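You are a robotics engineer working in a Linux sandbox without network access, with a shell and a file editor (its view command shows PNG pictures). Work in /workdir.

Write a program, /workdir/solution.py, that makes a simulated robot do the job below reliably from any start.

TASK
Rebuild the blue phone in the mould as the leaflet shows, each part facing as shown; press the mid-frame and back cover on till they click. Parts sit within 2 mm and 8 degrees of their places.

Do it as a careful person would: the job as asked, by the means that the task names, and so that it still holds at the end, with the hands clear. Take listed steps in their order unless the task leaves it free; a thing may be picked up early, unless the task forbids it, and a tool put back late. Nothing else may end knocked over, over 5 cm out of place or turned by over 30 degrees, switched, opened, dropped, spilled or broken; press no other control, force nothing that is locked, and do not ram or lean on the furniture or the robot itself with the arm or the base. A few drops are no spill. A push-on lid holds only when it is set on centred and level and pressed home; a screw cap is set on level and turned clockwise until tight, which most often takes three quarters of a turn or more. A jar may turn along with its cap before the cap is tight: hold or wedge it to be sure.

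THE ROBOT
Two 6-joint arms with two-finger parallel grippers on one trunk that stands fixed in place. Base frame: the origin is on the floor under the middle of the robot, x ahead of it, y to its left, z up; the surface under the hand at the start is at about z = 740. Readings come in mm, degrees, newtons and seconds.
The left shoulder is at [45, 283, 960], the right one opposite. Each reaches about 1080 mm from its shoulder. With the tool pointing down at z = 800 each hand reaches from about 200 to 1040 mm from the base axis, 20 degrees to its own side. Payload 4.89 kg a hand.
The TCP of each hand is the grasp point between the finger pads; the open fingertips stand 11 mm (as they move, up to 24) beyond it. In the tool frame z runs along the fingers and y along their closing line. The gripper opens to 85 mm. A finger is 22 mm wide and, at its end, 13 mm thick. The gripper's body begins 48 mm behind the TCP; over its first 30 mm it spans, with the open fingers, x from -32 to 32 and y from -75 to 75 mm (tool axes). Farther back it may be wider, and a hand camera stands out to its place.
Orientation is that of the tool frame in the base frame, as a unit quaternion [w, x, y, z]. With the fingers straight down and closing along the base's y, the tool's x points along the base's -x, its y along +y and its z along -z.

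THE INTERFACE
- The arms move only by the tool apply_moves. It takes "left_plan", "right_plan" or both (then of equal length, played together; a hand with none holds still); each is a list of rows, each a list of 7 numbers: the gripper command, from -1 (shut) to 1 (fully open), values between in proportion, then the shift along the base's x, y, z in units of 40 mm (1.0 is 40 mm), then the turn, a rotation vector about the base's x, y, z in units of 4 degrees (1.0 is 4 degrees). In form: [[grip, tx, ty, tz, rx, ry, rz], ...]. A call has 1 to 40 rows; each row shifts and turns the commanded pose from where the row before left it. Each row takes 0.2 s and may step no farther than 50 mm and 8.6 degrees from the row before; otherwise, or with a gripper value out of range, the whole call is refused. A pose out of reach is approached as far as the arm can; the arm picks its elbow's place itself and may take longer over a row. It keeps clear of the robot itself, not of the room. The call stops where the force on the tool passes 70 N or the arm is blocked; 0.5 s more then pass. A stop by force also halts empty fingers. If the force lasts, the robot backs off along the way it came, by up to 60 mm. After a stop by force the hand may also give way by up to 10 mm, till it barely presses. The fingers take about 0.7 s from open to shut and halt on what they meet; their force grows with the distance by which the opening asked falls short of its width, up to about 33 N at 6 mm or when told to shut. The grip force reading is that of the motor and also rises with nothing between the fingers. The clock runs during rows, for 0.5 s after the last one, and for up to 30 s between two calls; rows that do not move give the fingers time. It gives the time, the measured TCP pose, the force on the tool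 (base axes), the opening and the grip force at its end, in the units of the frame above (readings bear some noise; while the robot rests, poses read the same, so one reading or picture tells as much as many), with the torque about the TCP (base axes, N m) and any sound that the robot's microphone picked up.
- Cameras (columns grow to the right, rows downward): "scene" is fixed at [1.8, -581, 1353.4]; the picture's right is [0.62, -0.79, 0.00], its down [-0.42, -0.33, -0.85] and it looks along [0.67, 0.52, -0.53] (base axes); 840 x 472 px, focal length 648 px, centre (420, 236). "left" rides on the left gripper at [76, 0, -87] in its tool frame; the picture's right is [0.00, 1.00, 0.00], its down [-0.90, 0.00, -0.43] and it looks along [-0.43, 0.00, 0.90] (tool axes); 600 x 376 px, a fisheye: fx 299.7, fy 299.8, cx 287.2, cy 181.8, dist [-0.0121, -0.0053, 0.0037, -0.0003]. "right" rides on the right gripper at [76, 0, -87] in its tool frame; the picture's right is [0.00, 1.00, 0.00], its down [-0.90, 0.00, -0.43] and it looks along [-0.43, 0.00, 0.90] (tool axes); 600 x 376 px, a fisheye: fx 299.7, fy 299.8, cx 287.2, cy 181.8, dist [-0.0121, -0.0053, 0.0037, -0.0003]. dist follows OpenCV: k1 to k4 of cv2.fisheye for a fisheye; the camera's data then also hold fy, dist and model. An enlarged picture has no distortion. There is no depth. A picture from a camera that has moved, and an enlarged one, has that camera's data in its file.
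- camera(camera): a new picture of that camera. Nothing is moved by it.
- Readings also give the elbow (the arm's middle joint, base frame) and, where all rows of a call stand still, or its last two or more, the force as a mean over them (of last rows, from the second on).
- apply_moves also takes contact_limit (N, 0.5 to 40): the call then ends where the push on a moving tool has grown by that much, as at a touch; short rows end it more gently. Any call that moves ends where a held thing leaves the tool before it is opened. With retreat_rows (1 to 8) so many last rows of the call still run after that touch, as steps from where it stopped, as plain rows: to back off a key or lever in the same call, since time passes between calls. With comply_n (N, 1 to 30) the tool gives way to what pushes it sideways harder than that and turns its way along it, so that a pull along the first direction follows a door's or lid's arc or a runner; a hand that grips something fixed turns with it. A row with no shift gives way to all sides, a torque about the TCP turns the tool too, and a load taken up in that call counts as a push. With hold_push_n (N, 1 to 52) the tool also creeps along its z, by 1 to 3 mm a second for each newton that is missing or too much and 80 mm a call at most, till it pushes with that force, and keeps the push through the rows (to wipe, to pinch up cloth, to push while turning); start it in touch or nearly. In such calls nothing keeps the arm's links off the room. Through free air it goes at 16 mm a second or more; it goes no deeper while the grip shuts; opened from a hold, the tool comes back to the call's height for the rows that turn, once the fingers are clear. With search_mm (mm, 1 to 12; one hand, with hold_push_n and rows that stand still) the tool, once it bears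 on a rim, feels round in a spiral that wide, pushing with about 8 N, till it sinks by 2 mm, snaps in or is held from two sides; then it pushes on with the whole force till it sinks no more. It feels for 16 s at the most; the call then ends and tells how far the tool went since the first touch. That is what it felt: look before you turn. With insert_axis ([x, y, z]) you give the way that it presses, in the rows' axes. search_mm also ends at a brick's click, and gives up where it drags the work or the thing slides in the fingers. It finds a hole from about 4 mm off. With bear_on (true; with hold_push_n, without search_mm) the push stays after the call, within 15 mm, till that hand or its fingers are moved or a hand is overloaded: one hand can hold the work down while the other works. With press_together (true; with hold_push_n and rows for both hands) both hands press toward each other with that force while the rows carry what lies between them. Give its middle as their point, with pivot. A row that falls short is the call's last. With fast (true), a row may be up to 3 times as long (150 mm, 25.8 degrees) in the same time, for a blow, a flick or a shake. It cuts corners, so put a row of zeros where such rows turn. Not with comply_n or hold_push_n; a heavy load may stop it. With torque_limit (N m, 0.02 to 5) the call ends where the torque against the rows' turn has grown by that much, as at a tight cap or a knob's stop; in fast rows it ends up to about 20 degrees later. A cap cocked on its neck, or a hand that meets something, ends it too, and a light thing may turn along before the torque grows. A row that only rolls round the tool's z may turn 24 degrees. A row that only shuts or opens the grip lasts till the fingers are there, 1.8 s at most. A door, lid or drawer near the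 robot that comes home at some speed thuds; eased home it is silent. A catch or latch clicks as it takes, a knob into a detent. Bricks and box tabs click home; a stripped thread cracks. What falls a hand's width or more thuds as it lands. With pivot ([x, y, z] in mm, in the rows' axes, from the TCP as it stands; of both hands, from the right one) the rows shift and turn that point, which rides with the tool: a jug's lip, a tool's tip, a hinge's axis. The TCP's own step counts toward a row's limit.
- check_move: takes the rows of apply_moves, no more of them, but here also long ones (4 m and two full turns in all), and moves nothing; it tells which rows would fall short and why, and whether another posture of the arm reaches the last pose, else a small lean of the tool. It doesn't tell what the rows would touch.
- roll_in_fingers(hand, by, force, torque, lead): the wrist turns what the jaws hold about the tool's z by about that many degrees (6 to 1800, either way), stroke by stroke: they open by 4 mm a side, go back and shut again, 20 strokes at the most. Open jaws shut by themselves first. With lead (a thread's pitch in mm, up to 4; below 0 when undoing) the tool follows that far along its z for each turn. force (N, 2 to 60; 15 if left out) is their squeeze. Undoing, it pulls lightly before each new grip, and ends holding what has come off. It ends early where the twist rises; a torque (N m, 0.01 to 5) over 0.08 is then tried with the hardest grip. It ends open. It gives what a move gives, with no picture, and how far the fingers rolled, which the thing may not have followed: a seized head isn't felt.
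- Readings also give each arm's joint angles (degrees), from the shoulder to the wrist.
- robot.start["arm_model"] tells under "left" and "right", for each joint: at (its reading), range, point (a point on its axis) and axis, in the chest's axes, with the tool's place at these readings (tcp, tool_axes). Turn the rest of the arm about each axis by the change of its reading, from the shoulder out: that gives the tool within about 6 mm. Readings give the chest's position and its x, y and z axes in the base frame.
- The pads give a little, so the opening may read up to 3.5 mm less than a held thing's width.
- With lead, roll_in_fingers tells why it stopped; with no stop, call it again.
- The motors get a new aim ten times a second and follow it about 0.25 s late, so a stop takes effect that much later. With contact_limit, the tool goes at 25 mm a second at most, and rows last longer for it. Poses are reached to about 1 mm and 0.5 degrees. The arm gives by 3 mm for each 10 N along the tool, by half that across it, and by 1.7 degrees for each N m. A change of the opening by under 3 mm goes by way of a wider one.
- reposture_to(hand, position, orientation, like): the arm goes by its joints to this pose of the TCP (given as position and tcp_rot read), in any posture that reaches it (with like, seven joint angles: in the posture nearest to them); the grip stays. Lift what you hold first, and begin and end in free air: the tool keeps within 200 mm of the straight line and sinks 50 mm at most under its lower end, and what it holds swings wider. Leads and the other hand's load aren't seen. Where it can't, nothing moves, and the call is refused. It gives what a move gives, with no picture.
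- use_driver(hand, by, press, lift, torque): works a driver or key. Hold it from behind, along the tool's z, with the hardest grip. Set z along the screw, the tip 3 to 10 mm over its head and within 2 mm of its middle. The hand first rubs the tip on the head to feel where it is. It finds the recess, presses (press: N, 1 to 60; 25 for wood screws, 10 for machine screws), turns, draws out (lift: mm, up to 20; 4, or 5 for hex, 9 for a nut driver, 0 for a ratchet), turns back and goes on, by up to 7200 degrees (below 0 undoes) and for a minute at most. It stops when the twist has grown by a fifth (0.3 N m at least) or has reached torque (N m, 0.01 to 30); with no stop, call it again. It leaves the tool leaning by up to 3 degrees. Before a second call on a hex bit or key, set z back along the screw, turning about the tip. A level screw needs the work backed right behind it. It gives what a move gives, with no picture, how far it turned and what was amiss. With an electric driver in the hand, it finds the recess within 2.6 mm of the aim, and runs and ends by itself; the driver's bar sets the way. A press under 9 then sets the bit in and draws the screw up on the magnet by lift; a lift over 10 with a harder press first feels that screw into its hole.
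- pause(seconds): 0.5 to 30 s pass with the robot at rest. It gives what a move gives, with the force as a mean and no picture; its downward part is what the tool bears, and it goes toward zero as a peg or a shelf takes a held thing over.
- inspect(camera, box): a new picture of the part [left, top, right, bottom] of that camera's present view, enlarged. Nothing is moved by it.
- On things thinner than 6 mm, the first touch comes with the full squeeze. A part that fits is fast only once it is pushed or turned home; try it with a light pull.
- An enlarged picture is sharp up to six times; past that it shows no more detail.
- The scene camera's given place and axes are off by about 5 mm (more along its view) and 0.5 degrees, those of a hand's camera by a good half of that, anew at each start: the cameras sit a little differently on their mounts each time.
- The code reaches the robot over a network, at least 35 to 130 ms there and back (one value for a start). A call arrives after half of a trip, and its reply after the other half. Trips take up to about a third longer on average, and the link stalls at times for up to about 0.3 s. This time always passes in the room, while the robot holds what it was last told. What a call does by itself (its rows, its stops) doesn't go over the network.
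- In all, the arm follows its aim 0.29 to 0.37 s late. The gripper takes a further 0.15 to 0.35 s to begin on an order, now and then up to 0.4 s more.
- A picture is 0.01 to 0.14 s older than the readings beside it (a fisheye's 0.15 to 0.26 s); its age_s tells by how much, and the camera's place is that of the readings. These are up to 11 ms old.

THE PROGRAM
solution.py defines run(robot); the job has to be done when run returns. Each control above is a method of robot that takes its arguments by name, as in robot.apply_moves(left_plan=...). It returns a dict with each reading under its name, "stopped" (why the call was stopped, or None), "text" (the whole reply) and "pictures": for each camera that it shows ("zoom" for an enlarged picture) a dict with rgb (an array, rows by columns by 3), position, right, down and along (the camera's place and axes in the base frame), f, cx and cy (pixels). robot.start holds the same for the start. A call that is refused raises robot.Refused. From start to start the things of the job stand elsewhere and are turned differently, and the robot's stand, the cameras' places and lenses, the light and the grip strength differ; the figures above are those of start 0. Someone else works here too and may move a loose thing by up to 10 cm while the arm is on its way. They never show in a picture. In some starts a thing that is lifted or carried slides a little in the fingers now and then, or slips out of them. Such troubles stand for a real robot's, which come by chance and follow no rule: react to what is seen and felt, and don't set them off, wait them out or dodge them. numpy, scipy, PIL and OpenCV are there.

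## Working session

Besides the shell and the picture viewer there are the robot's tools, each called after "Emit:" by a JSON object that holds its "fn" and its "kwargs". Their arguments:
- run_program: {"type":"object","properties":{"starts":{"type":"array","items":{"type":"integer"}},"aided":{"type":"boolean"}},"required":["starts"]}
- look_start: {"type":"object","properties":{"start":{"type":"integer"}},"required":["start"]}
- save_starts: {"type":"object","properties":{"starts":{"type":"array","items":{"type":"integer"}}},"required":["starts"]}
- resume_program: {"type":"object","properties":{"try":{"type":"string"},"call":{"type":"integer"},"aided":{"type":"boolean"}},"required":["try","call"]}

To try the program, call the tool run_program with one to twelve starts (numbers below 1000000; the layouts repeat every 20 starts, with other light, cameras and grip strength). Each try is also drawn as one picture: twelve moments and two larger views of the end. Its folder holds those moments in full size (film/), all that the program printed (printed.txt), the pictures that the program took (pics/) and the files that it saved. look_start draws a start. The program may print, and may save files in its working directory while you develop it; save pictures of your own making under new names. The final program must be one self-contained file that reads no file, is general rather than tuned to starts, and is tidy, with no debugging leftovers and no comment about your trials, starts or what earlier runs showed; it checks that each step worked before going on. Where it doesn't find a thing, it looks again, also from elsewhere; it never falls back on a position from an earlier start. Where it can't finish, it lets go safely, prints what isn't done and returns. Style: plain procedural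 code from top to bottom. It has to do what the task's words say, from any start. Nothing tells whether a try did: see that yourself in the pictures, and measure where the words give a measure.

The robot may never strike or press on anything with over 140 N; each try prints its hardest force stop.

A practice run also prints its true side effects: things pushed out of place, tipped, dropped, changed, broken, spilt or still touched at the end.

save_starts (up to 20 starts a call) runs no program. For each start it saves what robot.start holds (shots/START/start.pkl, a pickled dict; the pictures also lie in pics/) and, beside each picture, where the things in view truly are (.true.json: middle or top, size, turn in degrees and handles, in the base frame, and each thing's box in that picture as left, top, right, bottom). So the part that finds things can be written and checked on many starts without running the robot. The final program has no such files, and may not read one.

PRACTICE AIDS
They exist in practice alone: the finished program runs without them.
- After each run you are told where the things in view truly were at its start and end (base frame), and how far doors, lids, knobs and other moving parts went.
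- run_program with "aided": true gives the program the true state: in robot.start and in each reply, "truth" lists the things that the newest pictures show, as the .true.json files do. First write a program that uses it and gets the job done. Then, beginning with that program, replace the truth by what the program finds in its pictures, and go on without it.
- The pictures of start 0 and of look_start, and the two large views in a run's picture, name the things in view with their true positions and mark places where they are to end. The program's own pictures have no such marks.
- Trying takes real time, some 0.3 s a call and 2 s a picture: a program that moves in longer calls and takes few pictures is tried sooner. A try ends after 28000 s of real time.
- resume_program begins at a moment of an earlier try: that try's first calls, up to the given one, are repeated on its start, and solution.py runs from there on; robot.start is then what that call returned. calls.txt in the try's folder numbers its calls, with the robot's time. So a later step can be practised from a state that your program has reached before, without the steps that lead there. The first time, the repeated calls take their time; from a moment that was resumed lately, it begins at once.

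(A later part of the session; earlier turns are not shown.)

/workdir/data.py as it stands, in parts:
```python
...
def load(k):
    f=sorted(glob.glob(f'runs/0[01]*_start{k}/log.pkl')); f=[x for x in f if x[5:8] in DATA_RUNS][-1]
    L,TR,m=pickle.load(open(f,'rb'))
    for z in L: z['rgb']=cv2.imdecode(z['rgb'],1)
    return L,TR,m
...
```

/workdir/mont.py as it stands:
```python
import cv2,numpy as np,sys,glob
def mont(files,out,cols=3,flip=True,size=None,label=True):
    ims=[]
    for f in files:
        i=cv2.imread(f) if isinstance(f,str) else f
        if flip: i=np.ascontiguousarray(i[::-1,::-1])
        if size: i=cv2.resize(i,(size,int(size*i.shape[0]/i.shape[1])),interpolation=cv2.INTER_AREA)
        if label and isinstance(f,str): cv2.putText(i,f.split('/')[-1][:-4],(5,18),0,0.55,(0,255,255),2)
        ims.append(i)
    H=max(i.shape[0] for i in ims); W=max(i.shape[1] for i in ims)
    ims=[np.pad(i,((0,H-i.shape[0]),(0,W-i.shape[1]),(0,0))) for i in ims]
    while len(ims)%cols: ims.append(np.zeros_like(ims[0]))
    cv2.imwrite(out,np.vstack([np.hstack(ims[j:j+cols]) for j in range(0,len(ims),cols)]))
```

View /workdir/v/a.png

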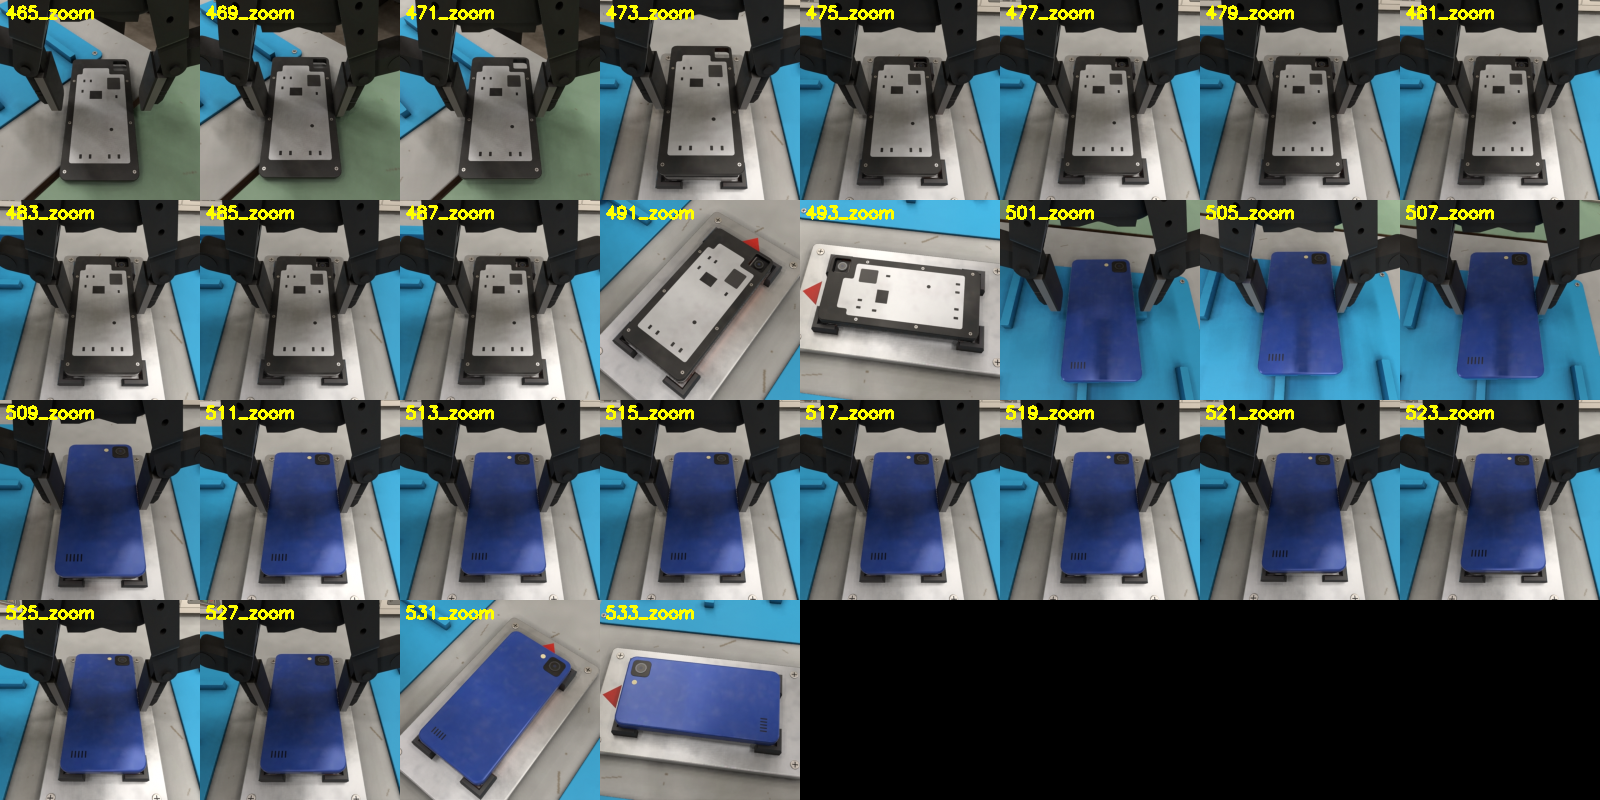

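View /workdir/runs/047_start73/film.png

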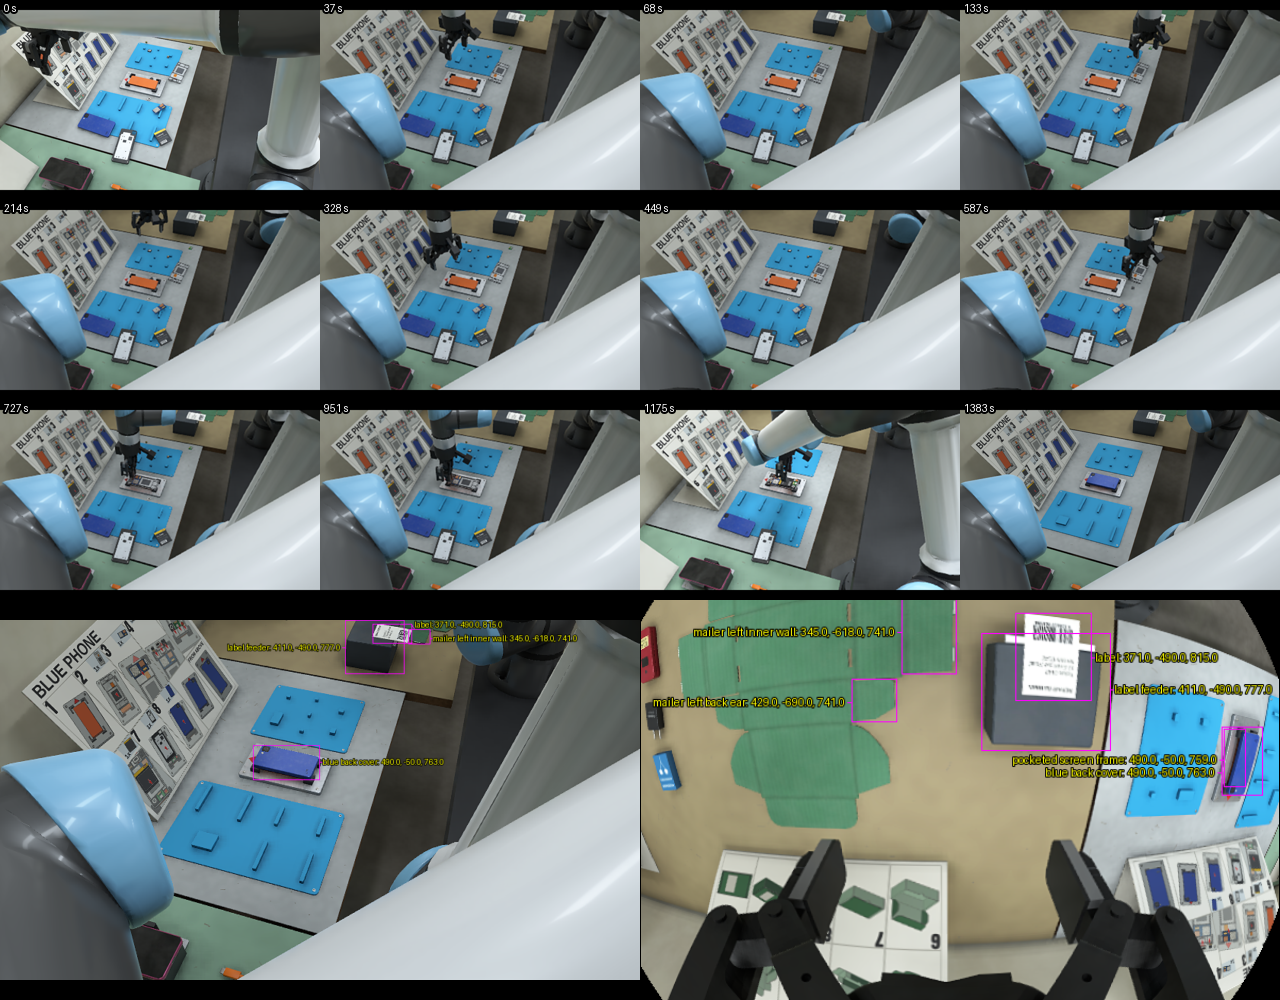

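```bash
cd /workdir; cat > t43.py <<'E'
import cv2,json,glob,numpy as np
from mont import mont
M={73:(490,-50),74:(490,-50),75:(540,-50),76:(490,-50),77:(490,-100),78:(490,0),79:(490,0),80:(590,0),81:(490,100),82:(590,50),83:(540,0),84:(540,0)}
rows=[]
for s,c in M.items():
    F=sorted(glob.glob(f'runs/047_start{s}/pics/*_zoom.png')); seq=''
    for f in F:
        z=json.load(open(f[:-4]+'.json')); p=np.array(z['position']); a=np.array(z['along']); t=p+a*(752-p[2])/a[2]
        at=abs(t[0]-c[0])<68 and abs(t[1]-c[1])<36
        seq+='W' if p[2]>1060 else ('P' if at else 'F') if p[2]>925 else 'm' if at else 'h'
    print(s,seq)
    k0=min(i for i,x in enumerate(seq) if x in 'hm')
    for i in range(k0+1,len(F)):
        if seq[i] in 'FW' and seq[i-1] in 'hm' or (seq[i]=='F' and seq[i-1]=='P' and seq[i-2]=='P'):
            ims=[]
            for j in (i-3,i-2,i-1,i):
                im=cv2.resize(cv2.imread(F[j])[::-1,::-1],(150,150),interpolation=cv2.INTER_AREA).copy()
                cv2.putText(im,f'{s}:{F[j][-12:-9]}{seq[j]}',(2,14),0,.5,(0,255,255),1); ims.append(im)
            rows.append(np.pad(np.hstack(ims),((0,4),(0,12),(0,0)),constant_values=255))
print(len(rows)); mont(rows[:27],'v/a.png',3,flip=False)
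if len(rows)>27: mont(rows[27:],'v/b.png',3,flip=False)
E
python t43.py
```

```text
73 WPFPFFPFPWWWWWWWWFFFFFFFFFFFFFFPPFFFFFFFFFFFFWWWWWWWWFFmFFhhhFFmmmmmmhhhmmmPPhhhmmmPPhhhmmPPhmFFhhhmmmmmPPhFFWFFhhFFhhhmmPPhhFFhhhmmPPhhhmmPPhhhmmmmPPhhhmmPPhhhPPmmmFFPPhhhmmmPPhhhmmPP
74 WPFPFFPFPWWWWWWWWFFFFFFFFFFFFFFFFFFFFFFhhhFFmmmmmmhFFhhhmmPPhhhmmmPPhhhmmmPPhhhmmmPPhhhmmPPhhhmmhPPhhhmmmmPPhhhmmPPhhhmmPPhhhmmmPPhhhmmmPP
75 WPFPFFPFPWWWWWWWWFFFFFFFFFFFFFFFFFFFFFFhhhFFhhhFFhhhFFmmmmmmhhhmmPPhhhmmmmPPhhhmmPPhhhmmPPhhhmhPPhhhmhhPPhhhmmPPhhhmmmmmPPhhFFhFFhhhmmmmmPPhhhmmmmPPhhhmmmmmPP
76 WPFPFFPFPWWWWWWWWFFFFFFFFFFFFFFFFFFFFFFhmFFhhhPPhhhFFhmmFFmmmmmmhhhmmmPPhhhmmmmmPPhhhmmmmmmmmPPhhhmmmmmmmmPPhhhmhmmPPhhhmhPPhhhmmmmPPhhhmmmmmmmmmmmmPPhhhFFhhhmmmmmmPPhhhFFWFFPPhhhmmmmmmmmPPhhhmmPP
77 WPFPFFPFPWWWWWWWWFFFFFFFFFFFFPFFFFFFFFFhhFFhhhFFmmmmmmhhhmmPPhhhmmPPhhFFhhhmmmmmPPPPhhhmmmmmPPhhhmhhhhPPhhhmhhmPPPPhhhmmPPPPhhhmmmmmPPhFFhhhmmmmmmmPPPPhhhFFWFFPPhhhmmmmPPhhhmmmmmPP
78 WPFPFFPFPWWWWWWWWFFFFFFFFFFFFFFFFFFFFFFhhhFFmmmmmmhhhmmmPPhFFhhhmmmmPPhFFWFFhhhmmmPPhhhmmPPhhhmmPPhhhmhhPPhhhmmPPhhhmmmPPhhhmmmmPPhhhmmmmmPPhhhmmPP
79 WPFPFFPFPWWWWWWWWFFFFFFFFFFFFFFFFPPFFFFmFFhhhFFmmmmmmhFFhhhmmmPPhhhmmmmPPhhhmhhhhPPPPhhhmmPPhhFFhhhmmPPhhhmmmPPhhhmmPPhhhmmmmPPhhhmmPPhhhmmmPPhhhmmPP
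80 WPFPFFPFPWWWWWWWWFFFFFFFFFFFFFFFFFFFFFFhhhFFhhhFFmmmmmmhhhmmPPhhhFFWFFhhhmmmPPhhhmmmmmmmmPPhmhmmPPhhhmmmmmmPPhmhmmPPhhhFFhhhmmmmPPhhhmmPPhhhmmmPPhhhmmmmPPhhhmmPP
81 WPFPFFPFPWWWWWWWWFFFFFFFFFFFFFFFFFFFFFFPFFFFFhhhFFhhhFFmmmmmmhhhmmmmmmmPPhhhmmmmmmPPhhhmmmmmPPhhFFhhhmmmmPPhhFFhhhmmmmPPhFFWFFhhhmhmmmPPhhhmmPPhhhmmmPPhhhmmmmmmPPhhhmmmmmmmmPPhhhmmmmmmmmmmPP
82 WPFPFFPFPWWWWWWWWFFFFFFFFFFFFFFFFFFFFFFhhhFFmmmmmmhhhmmmPPhhhmmPPhhhmmPPhhhmmmPPhhhmhhhhPPhhhmmPPhhFFhhhmmPPhhhmmmPPhhhmmmmPPhhhPPhFFhhhFFPPPPPPmmmmmPPhhhmmmmmPPhhhmmPP
83 WPFPFFPFPWWWWWWWWFFFFFFFFFFFFFFFFFFFFFFhhhFFmmmmmmhhhmmmPPhhhmmmPPhhhmmmmPPhhhmmmPPhFFhhhhmPPhhhmmmmPPhhhmmmmPPhhhmmPPhhhmmmmmPPhFFPPhFFPPhhhmmPPhhhmmPP
84 WPFPFFPFPWWWWWWWWFFFFFFFFFFFFFFFFFFFFFFhhhFFmmmmmmhhhmmPPhhhmmmmmmPPhhhmmPPhhhmmmmPPhhhmmmmPPhhhmmhPPhhhmmmmmPPhhhhhhhhPPhhhmmmmmPPhhhmmPPhhhmmmmmPP
49
```

View /workdir/v/a.png

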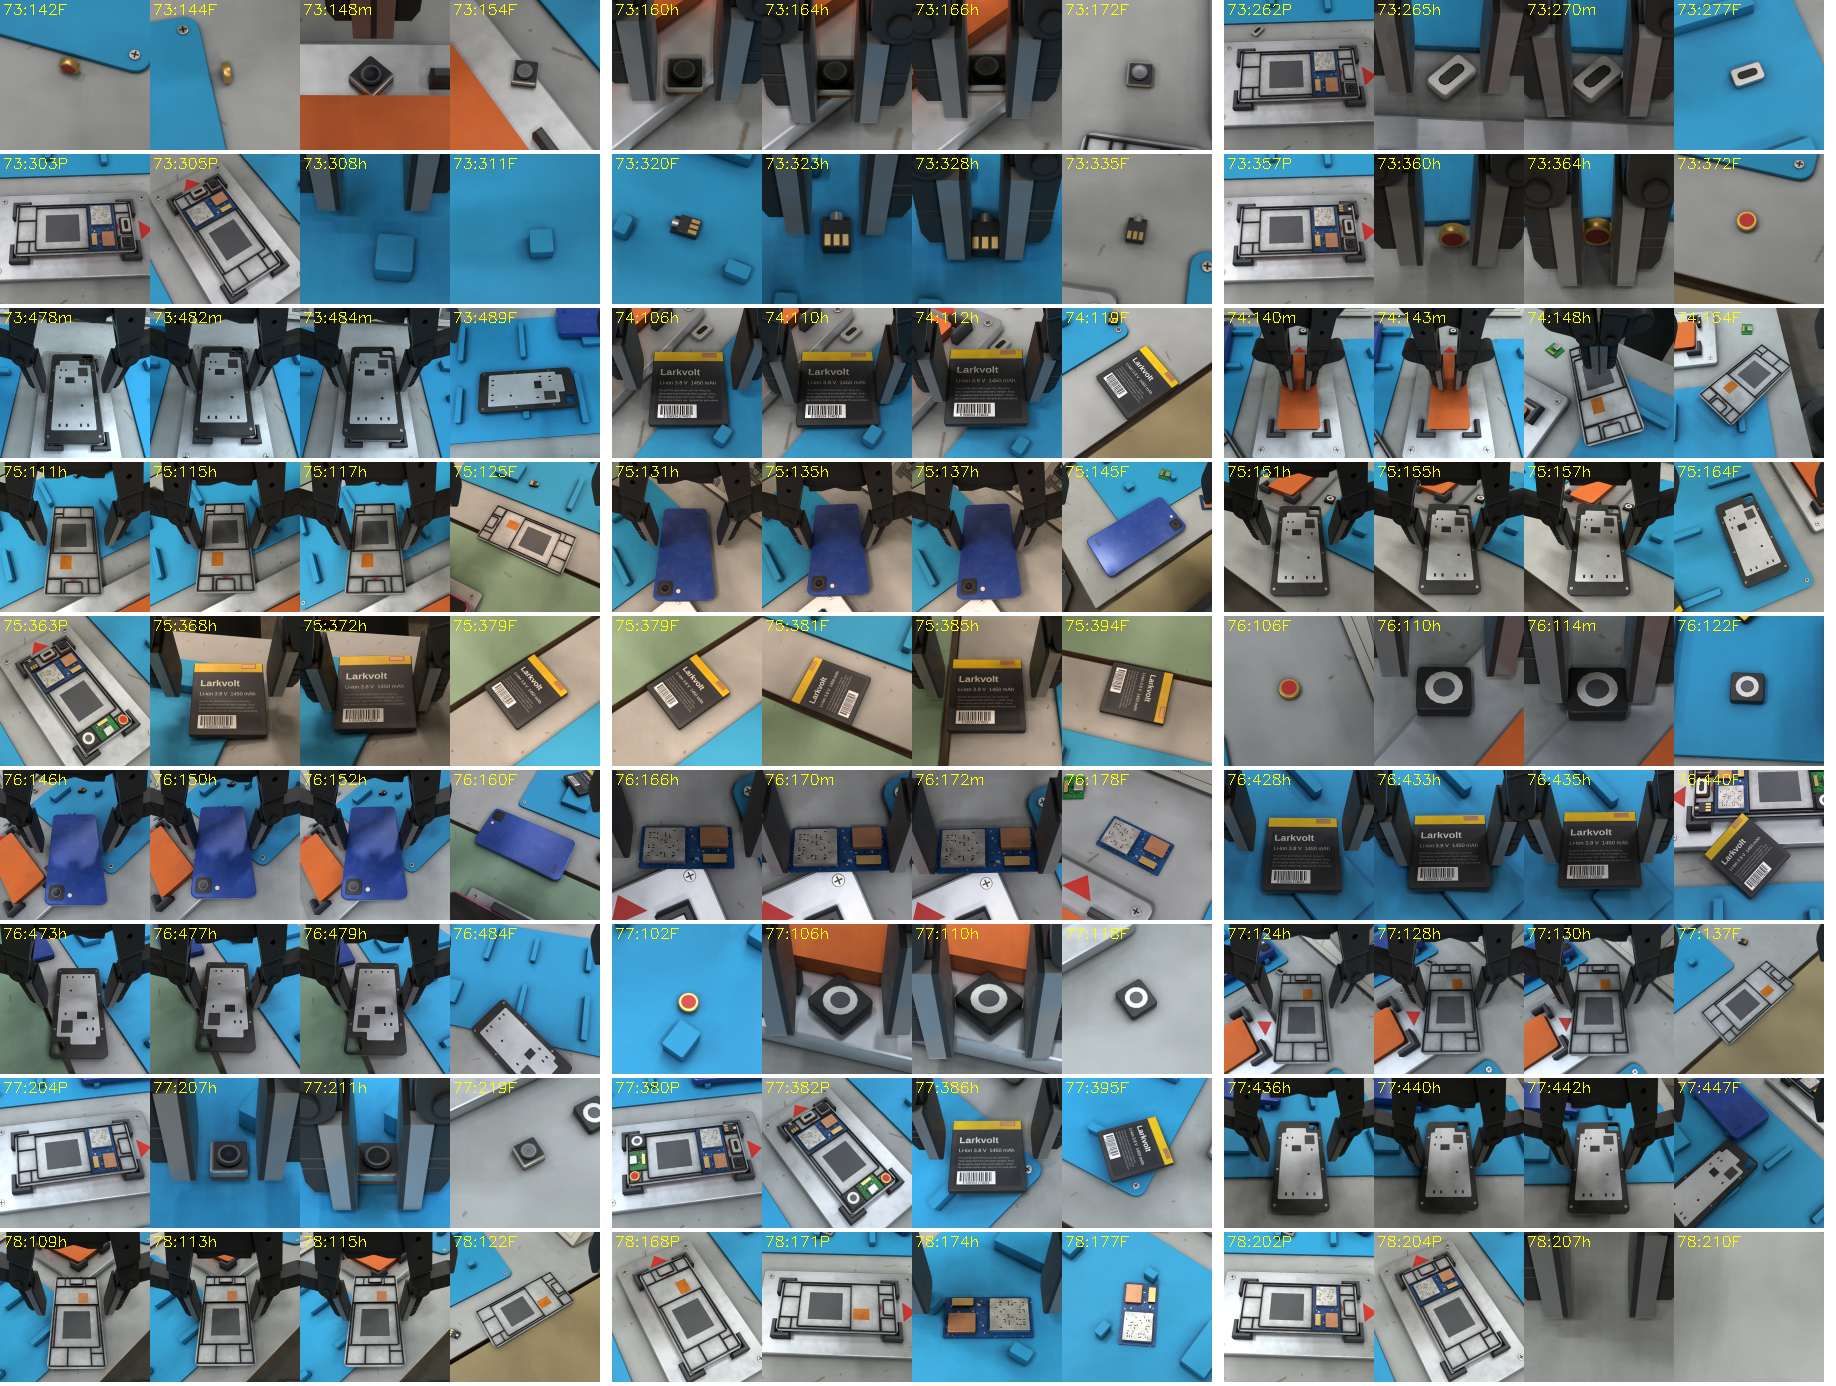

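View /workdir/v/b.png

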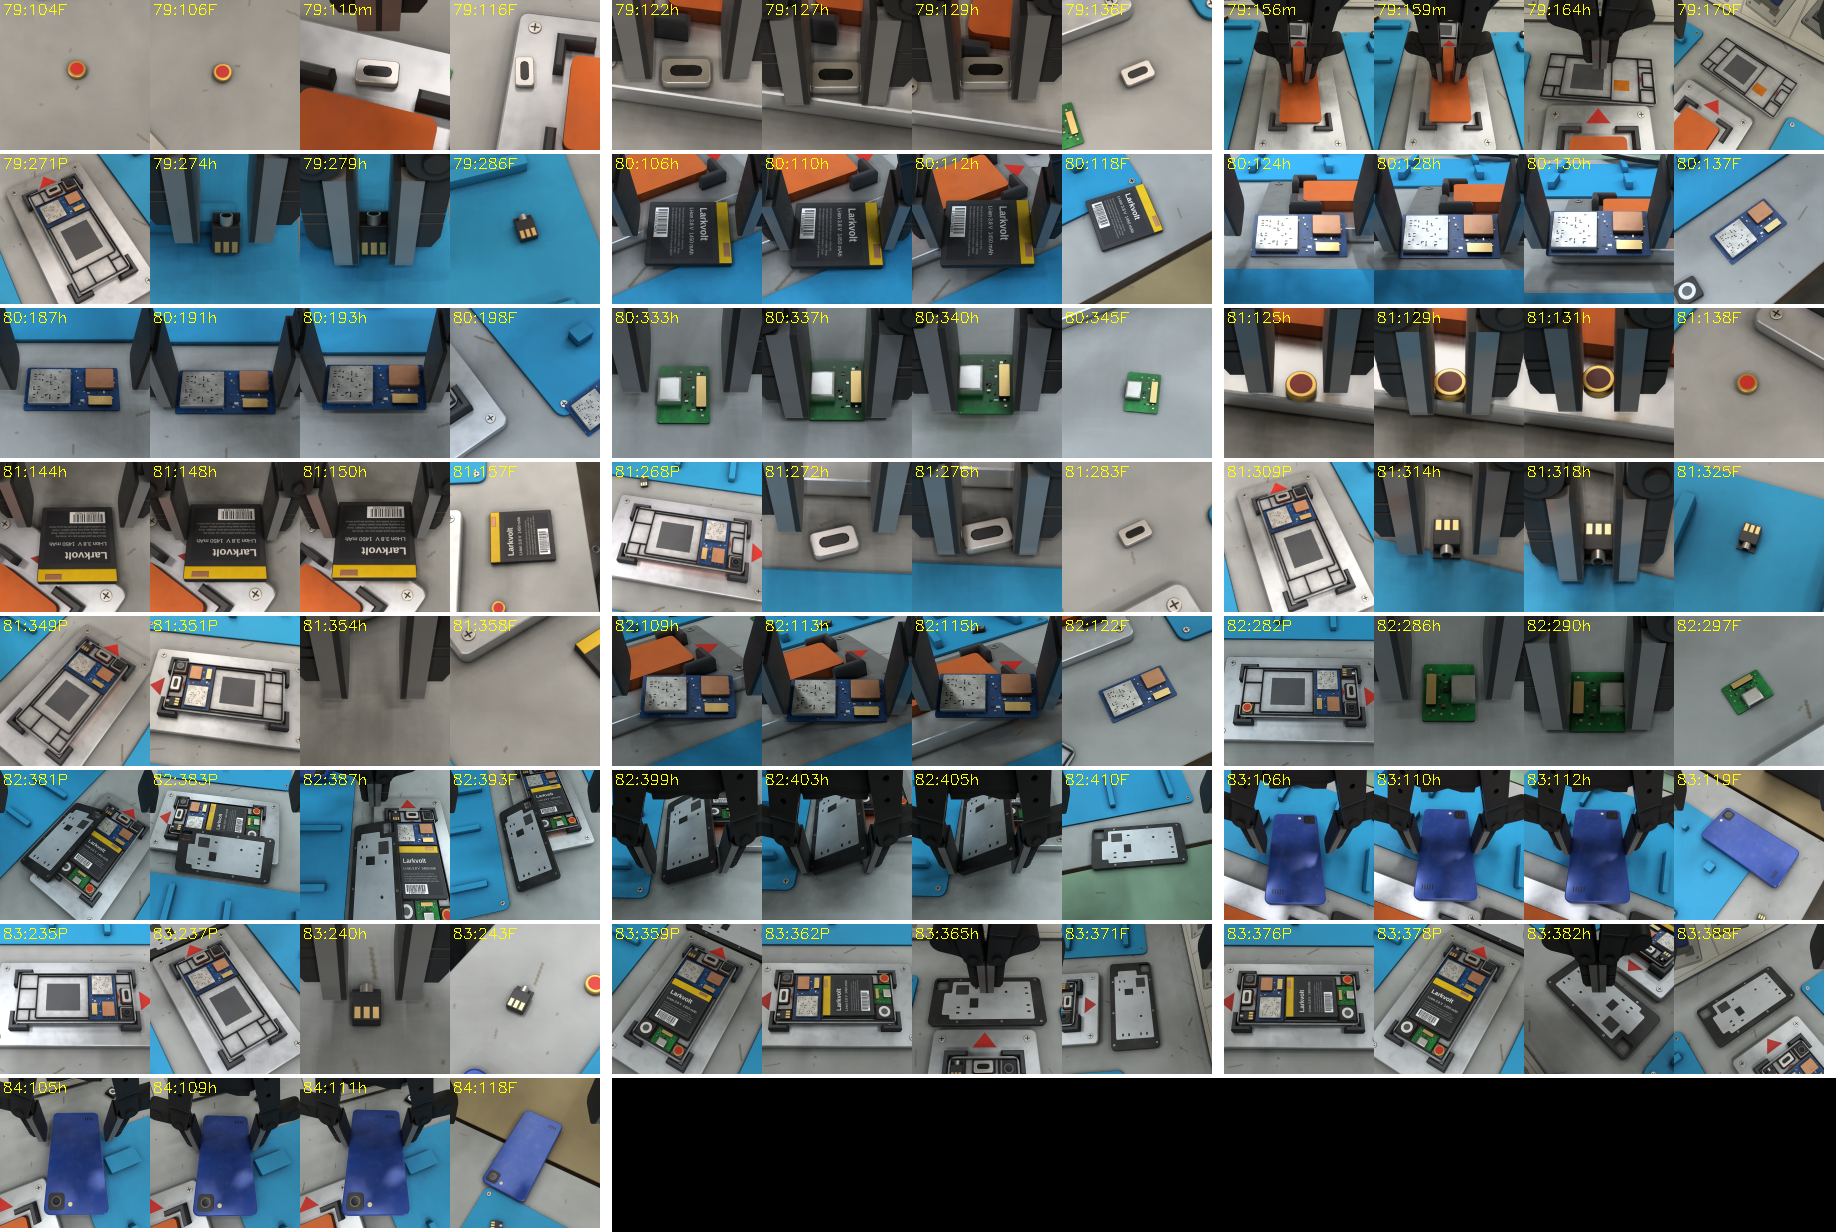

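```bash
cd /workdir; python - <<'E'
import glob,cv2
from mont import mont
G=[]
for s,a,b in ((73,455,490),(76,428,446),(76,473,496),(77,436,458),(80,205,240),(82,375,425)):
    F=[f for f in sorted(glob.glob(f'runs/047_start{s}/pics/*_zoom.png')) if a<=int(f.split('/')[-1][:3])<=b][:11]
    ims=[]
    for f in F:
        im=cv2.resize(cv2.imread(f)[::-1,::-1],(160,160),interpolation=cv2.INTER_AREA).copy(); cv2.putText(im,f'{s}:{f[-12:-9]}',(2,14),0,.5,(0,255,255),1); ims.append(im)
    G+=ims+[ims[0]*0]*(11-len(ims))
mont(G,'v/c.png',11,flip=False)
E
```

```text
(no output)
```

View /workdir/v/c.png

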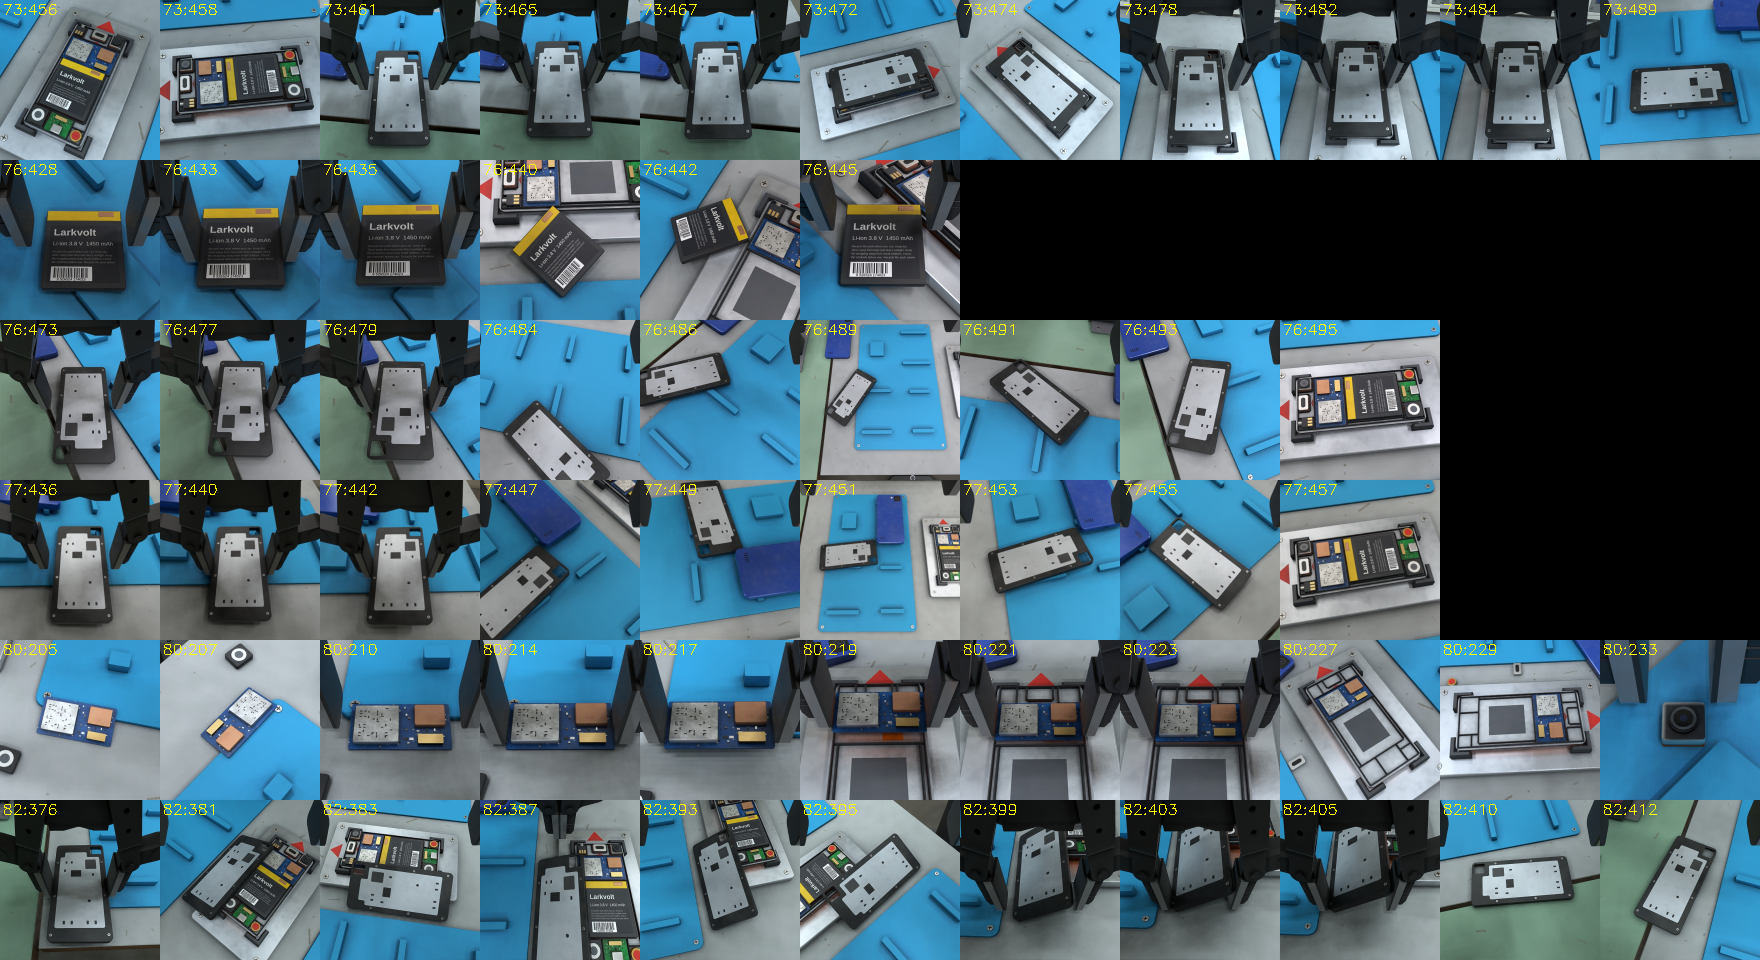

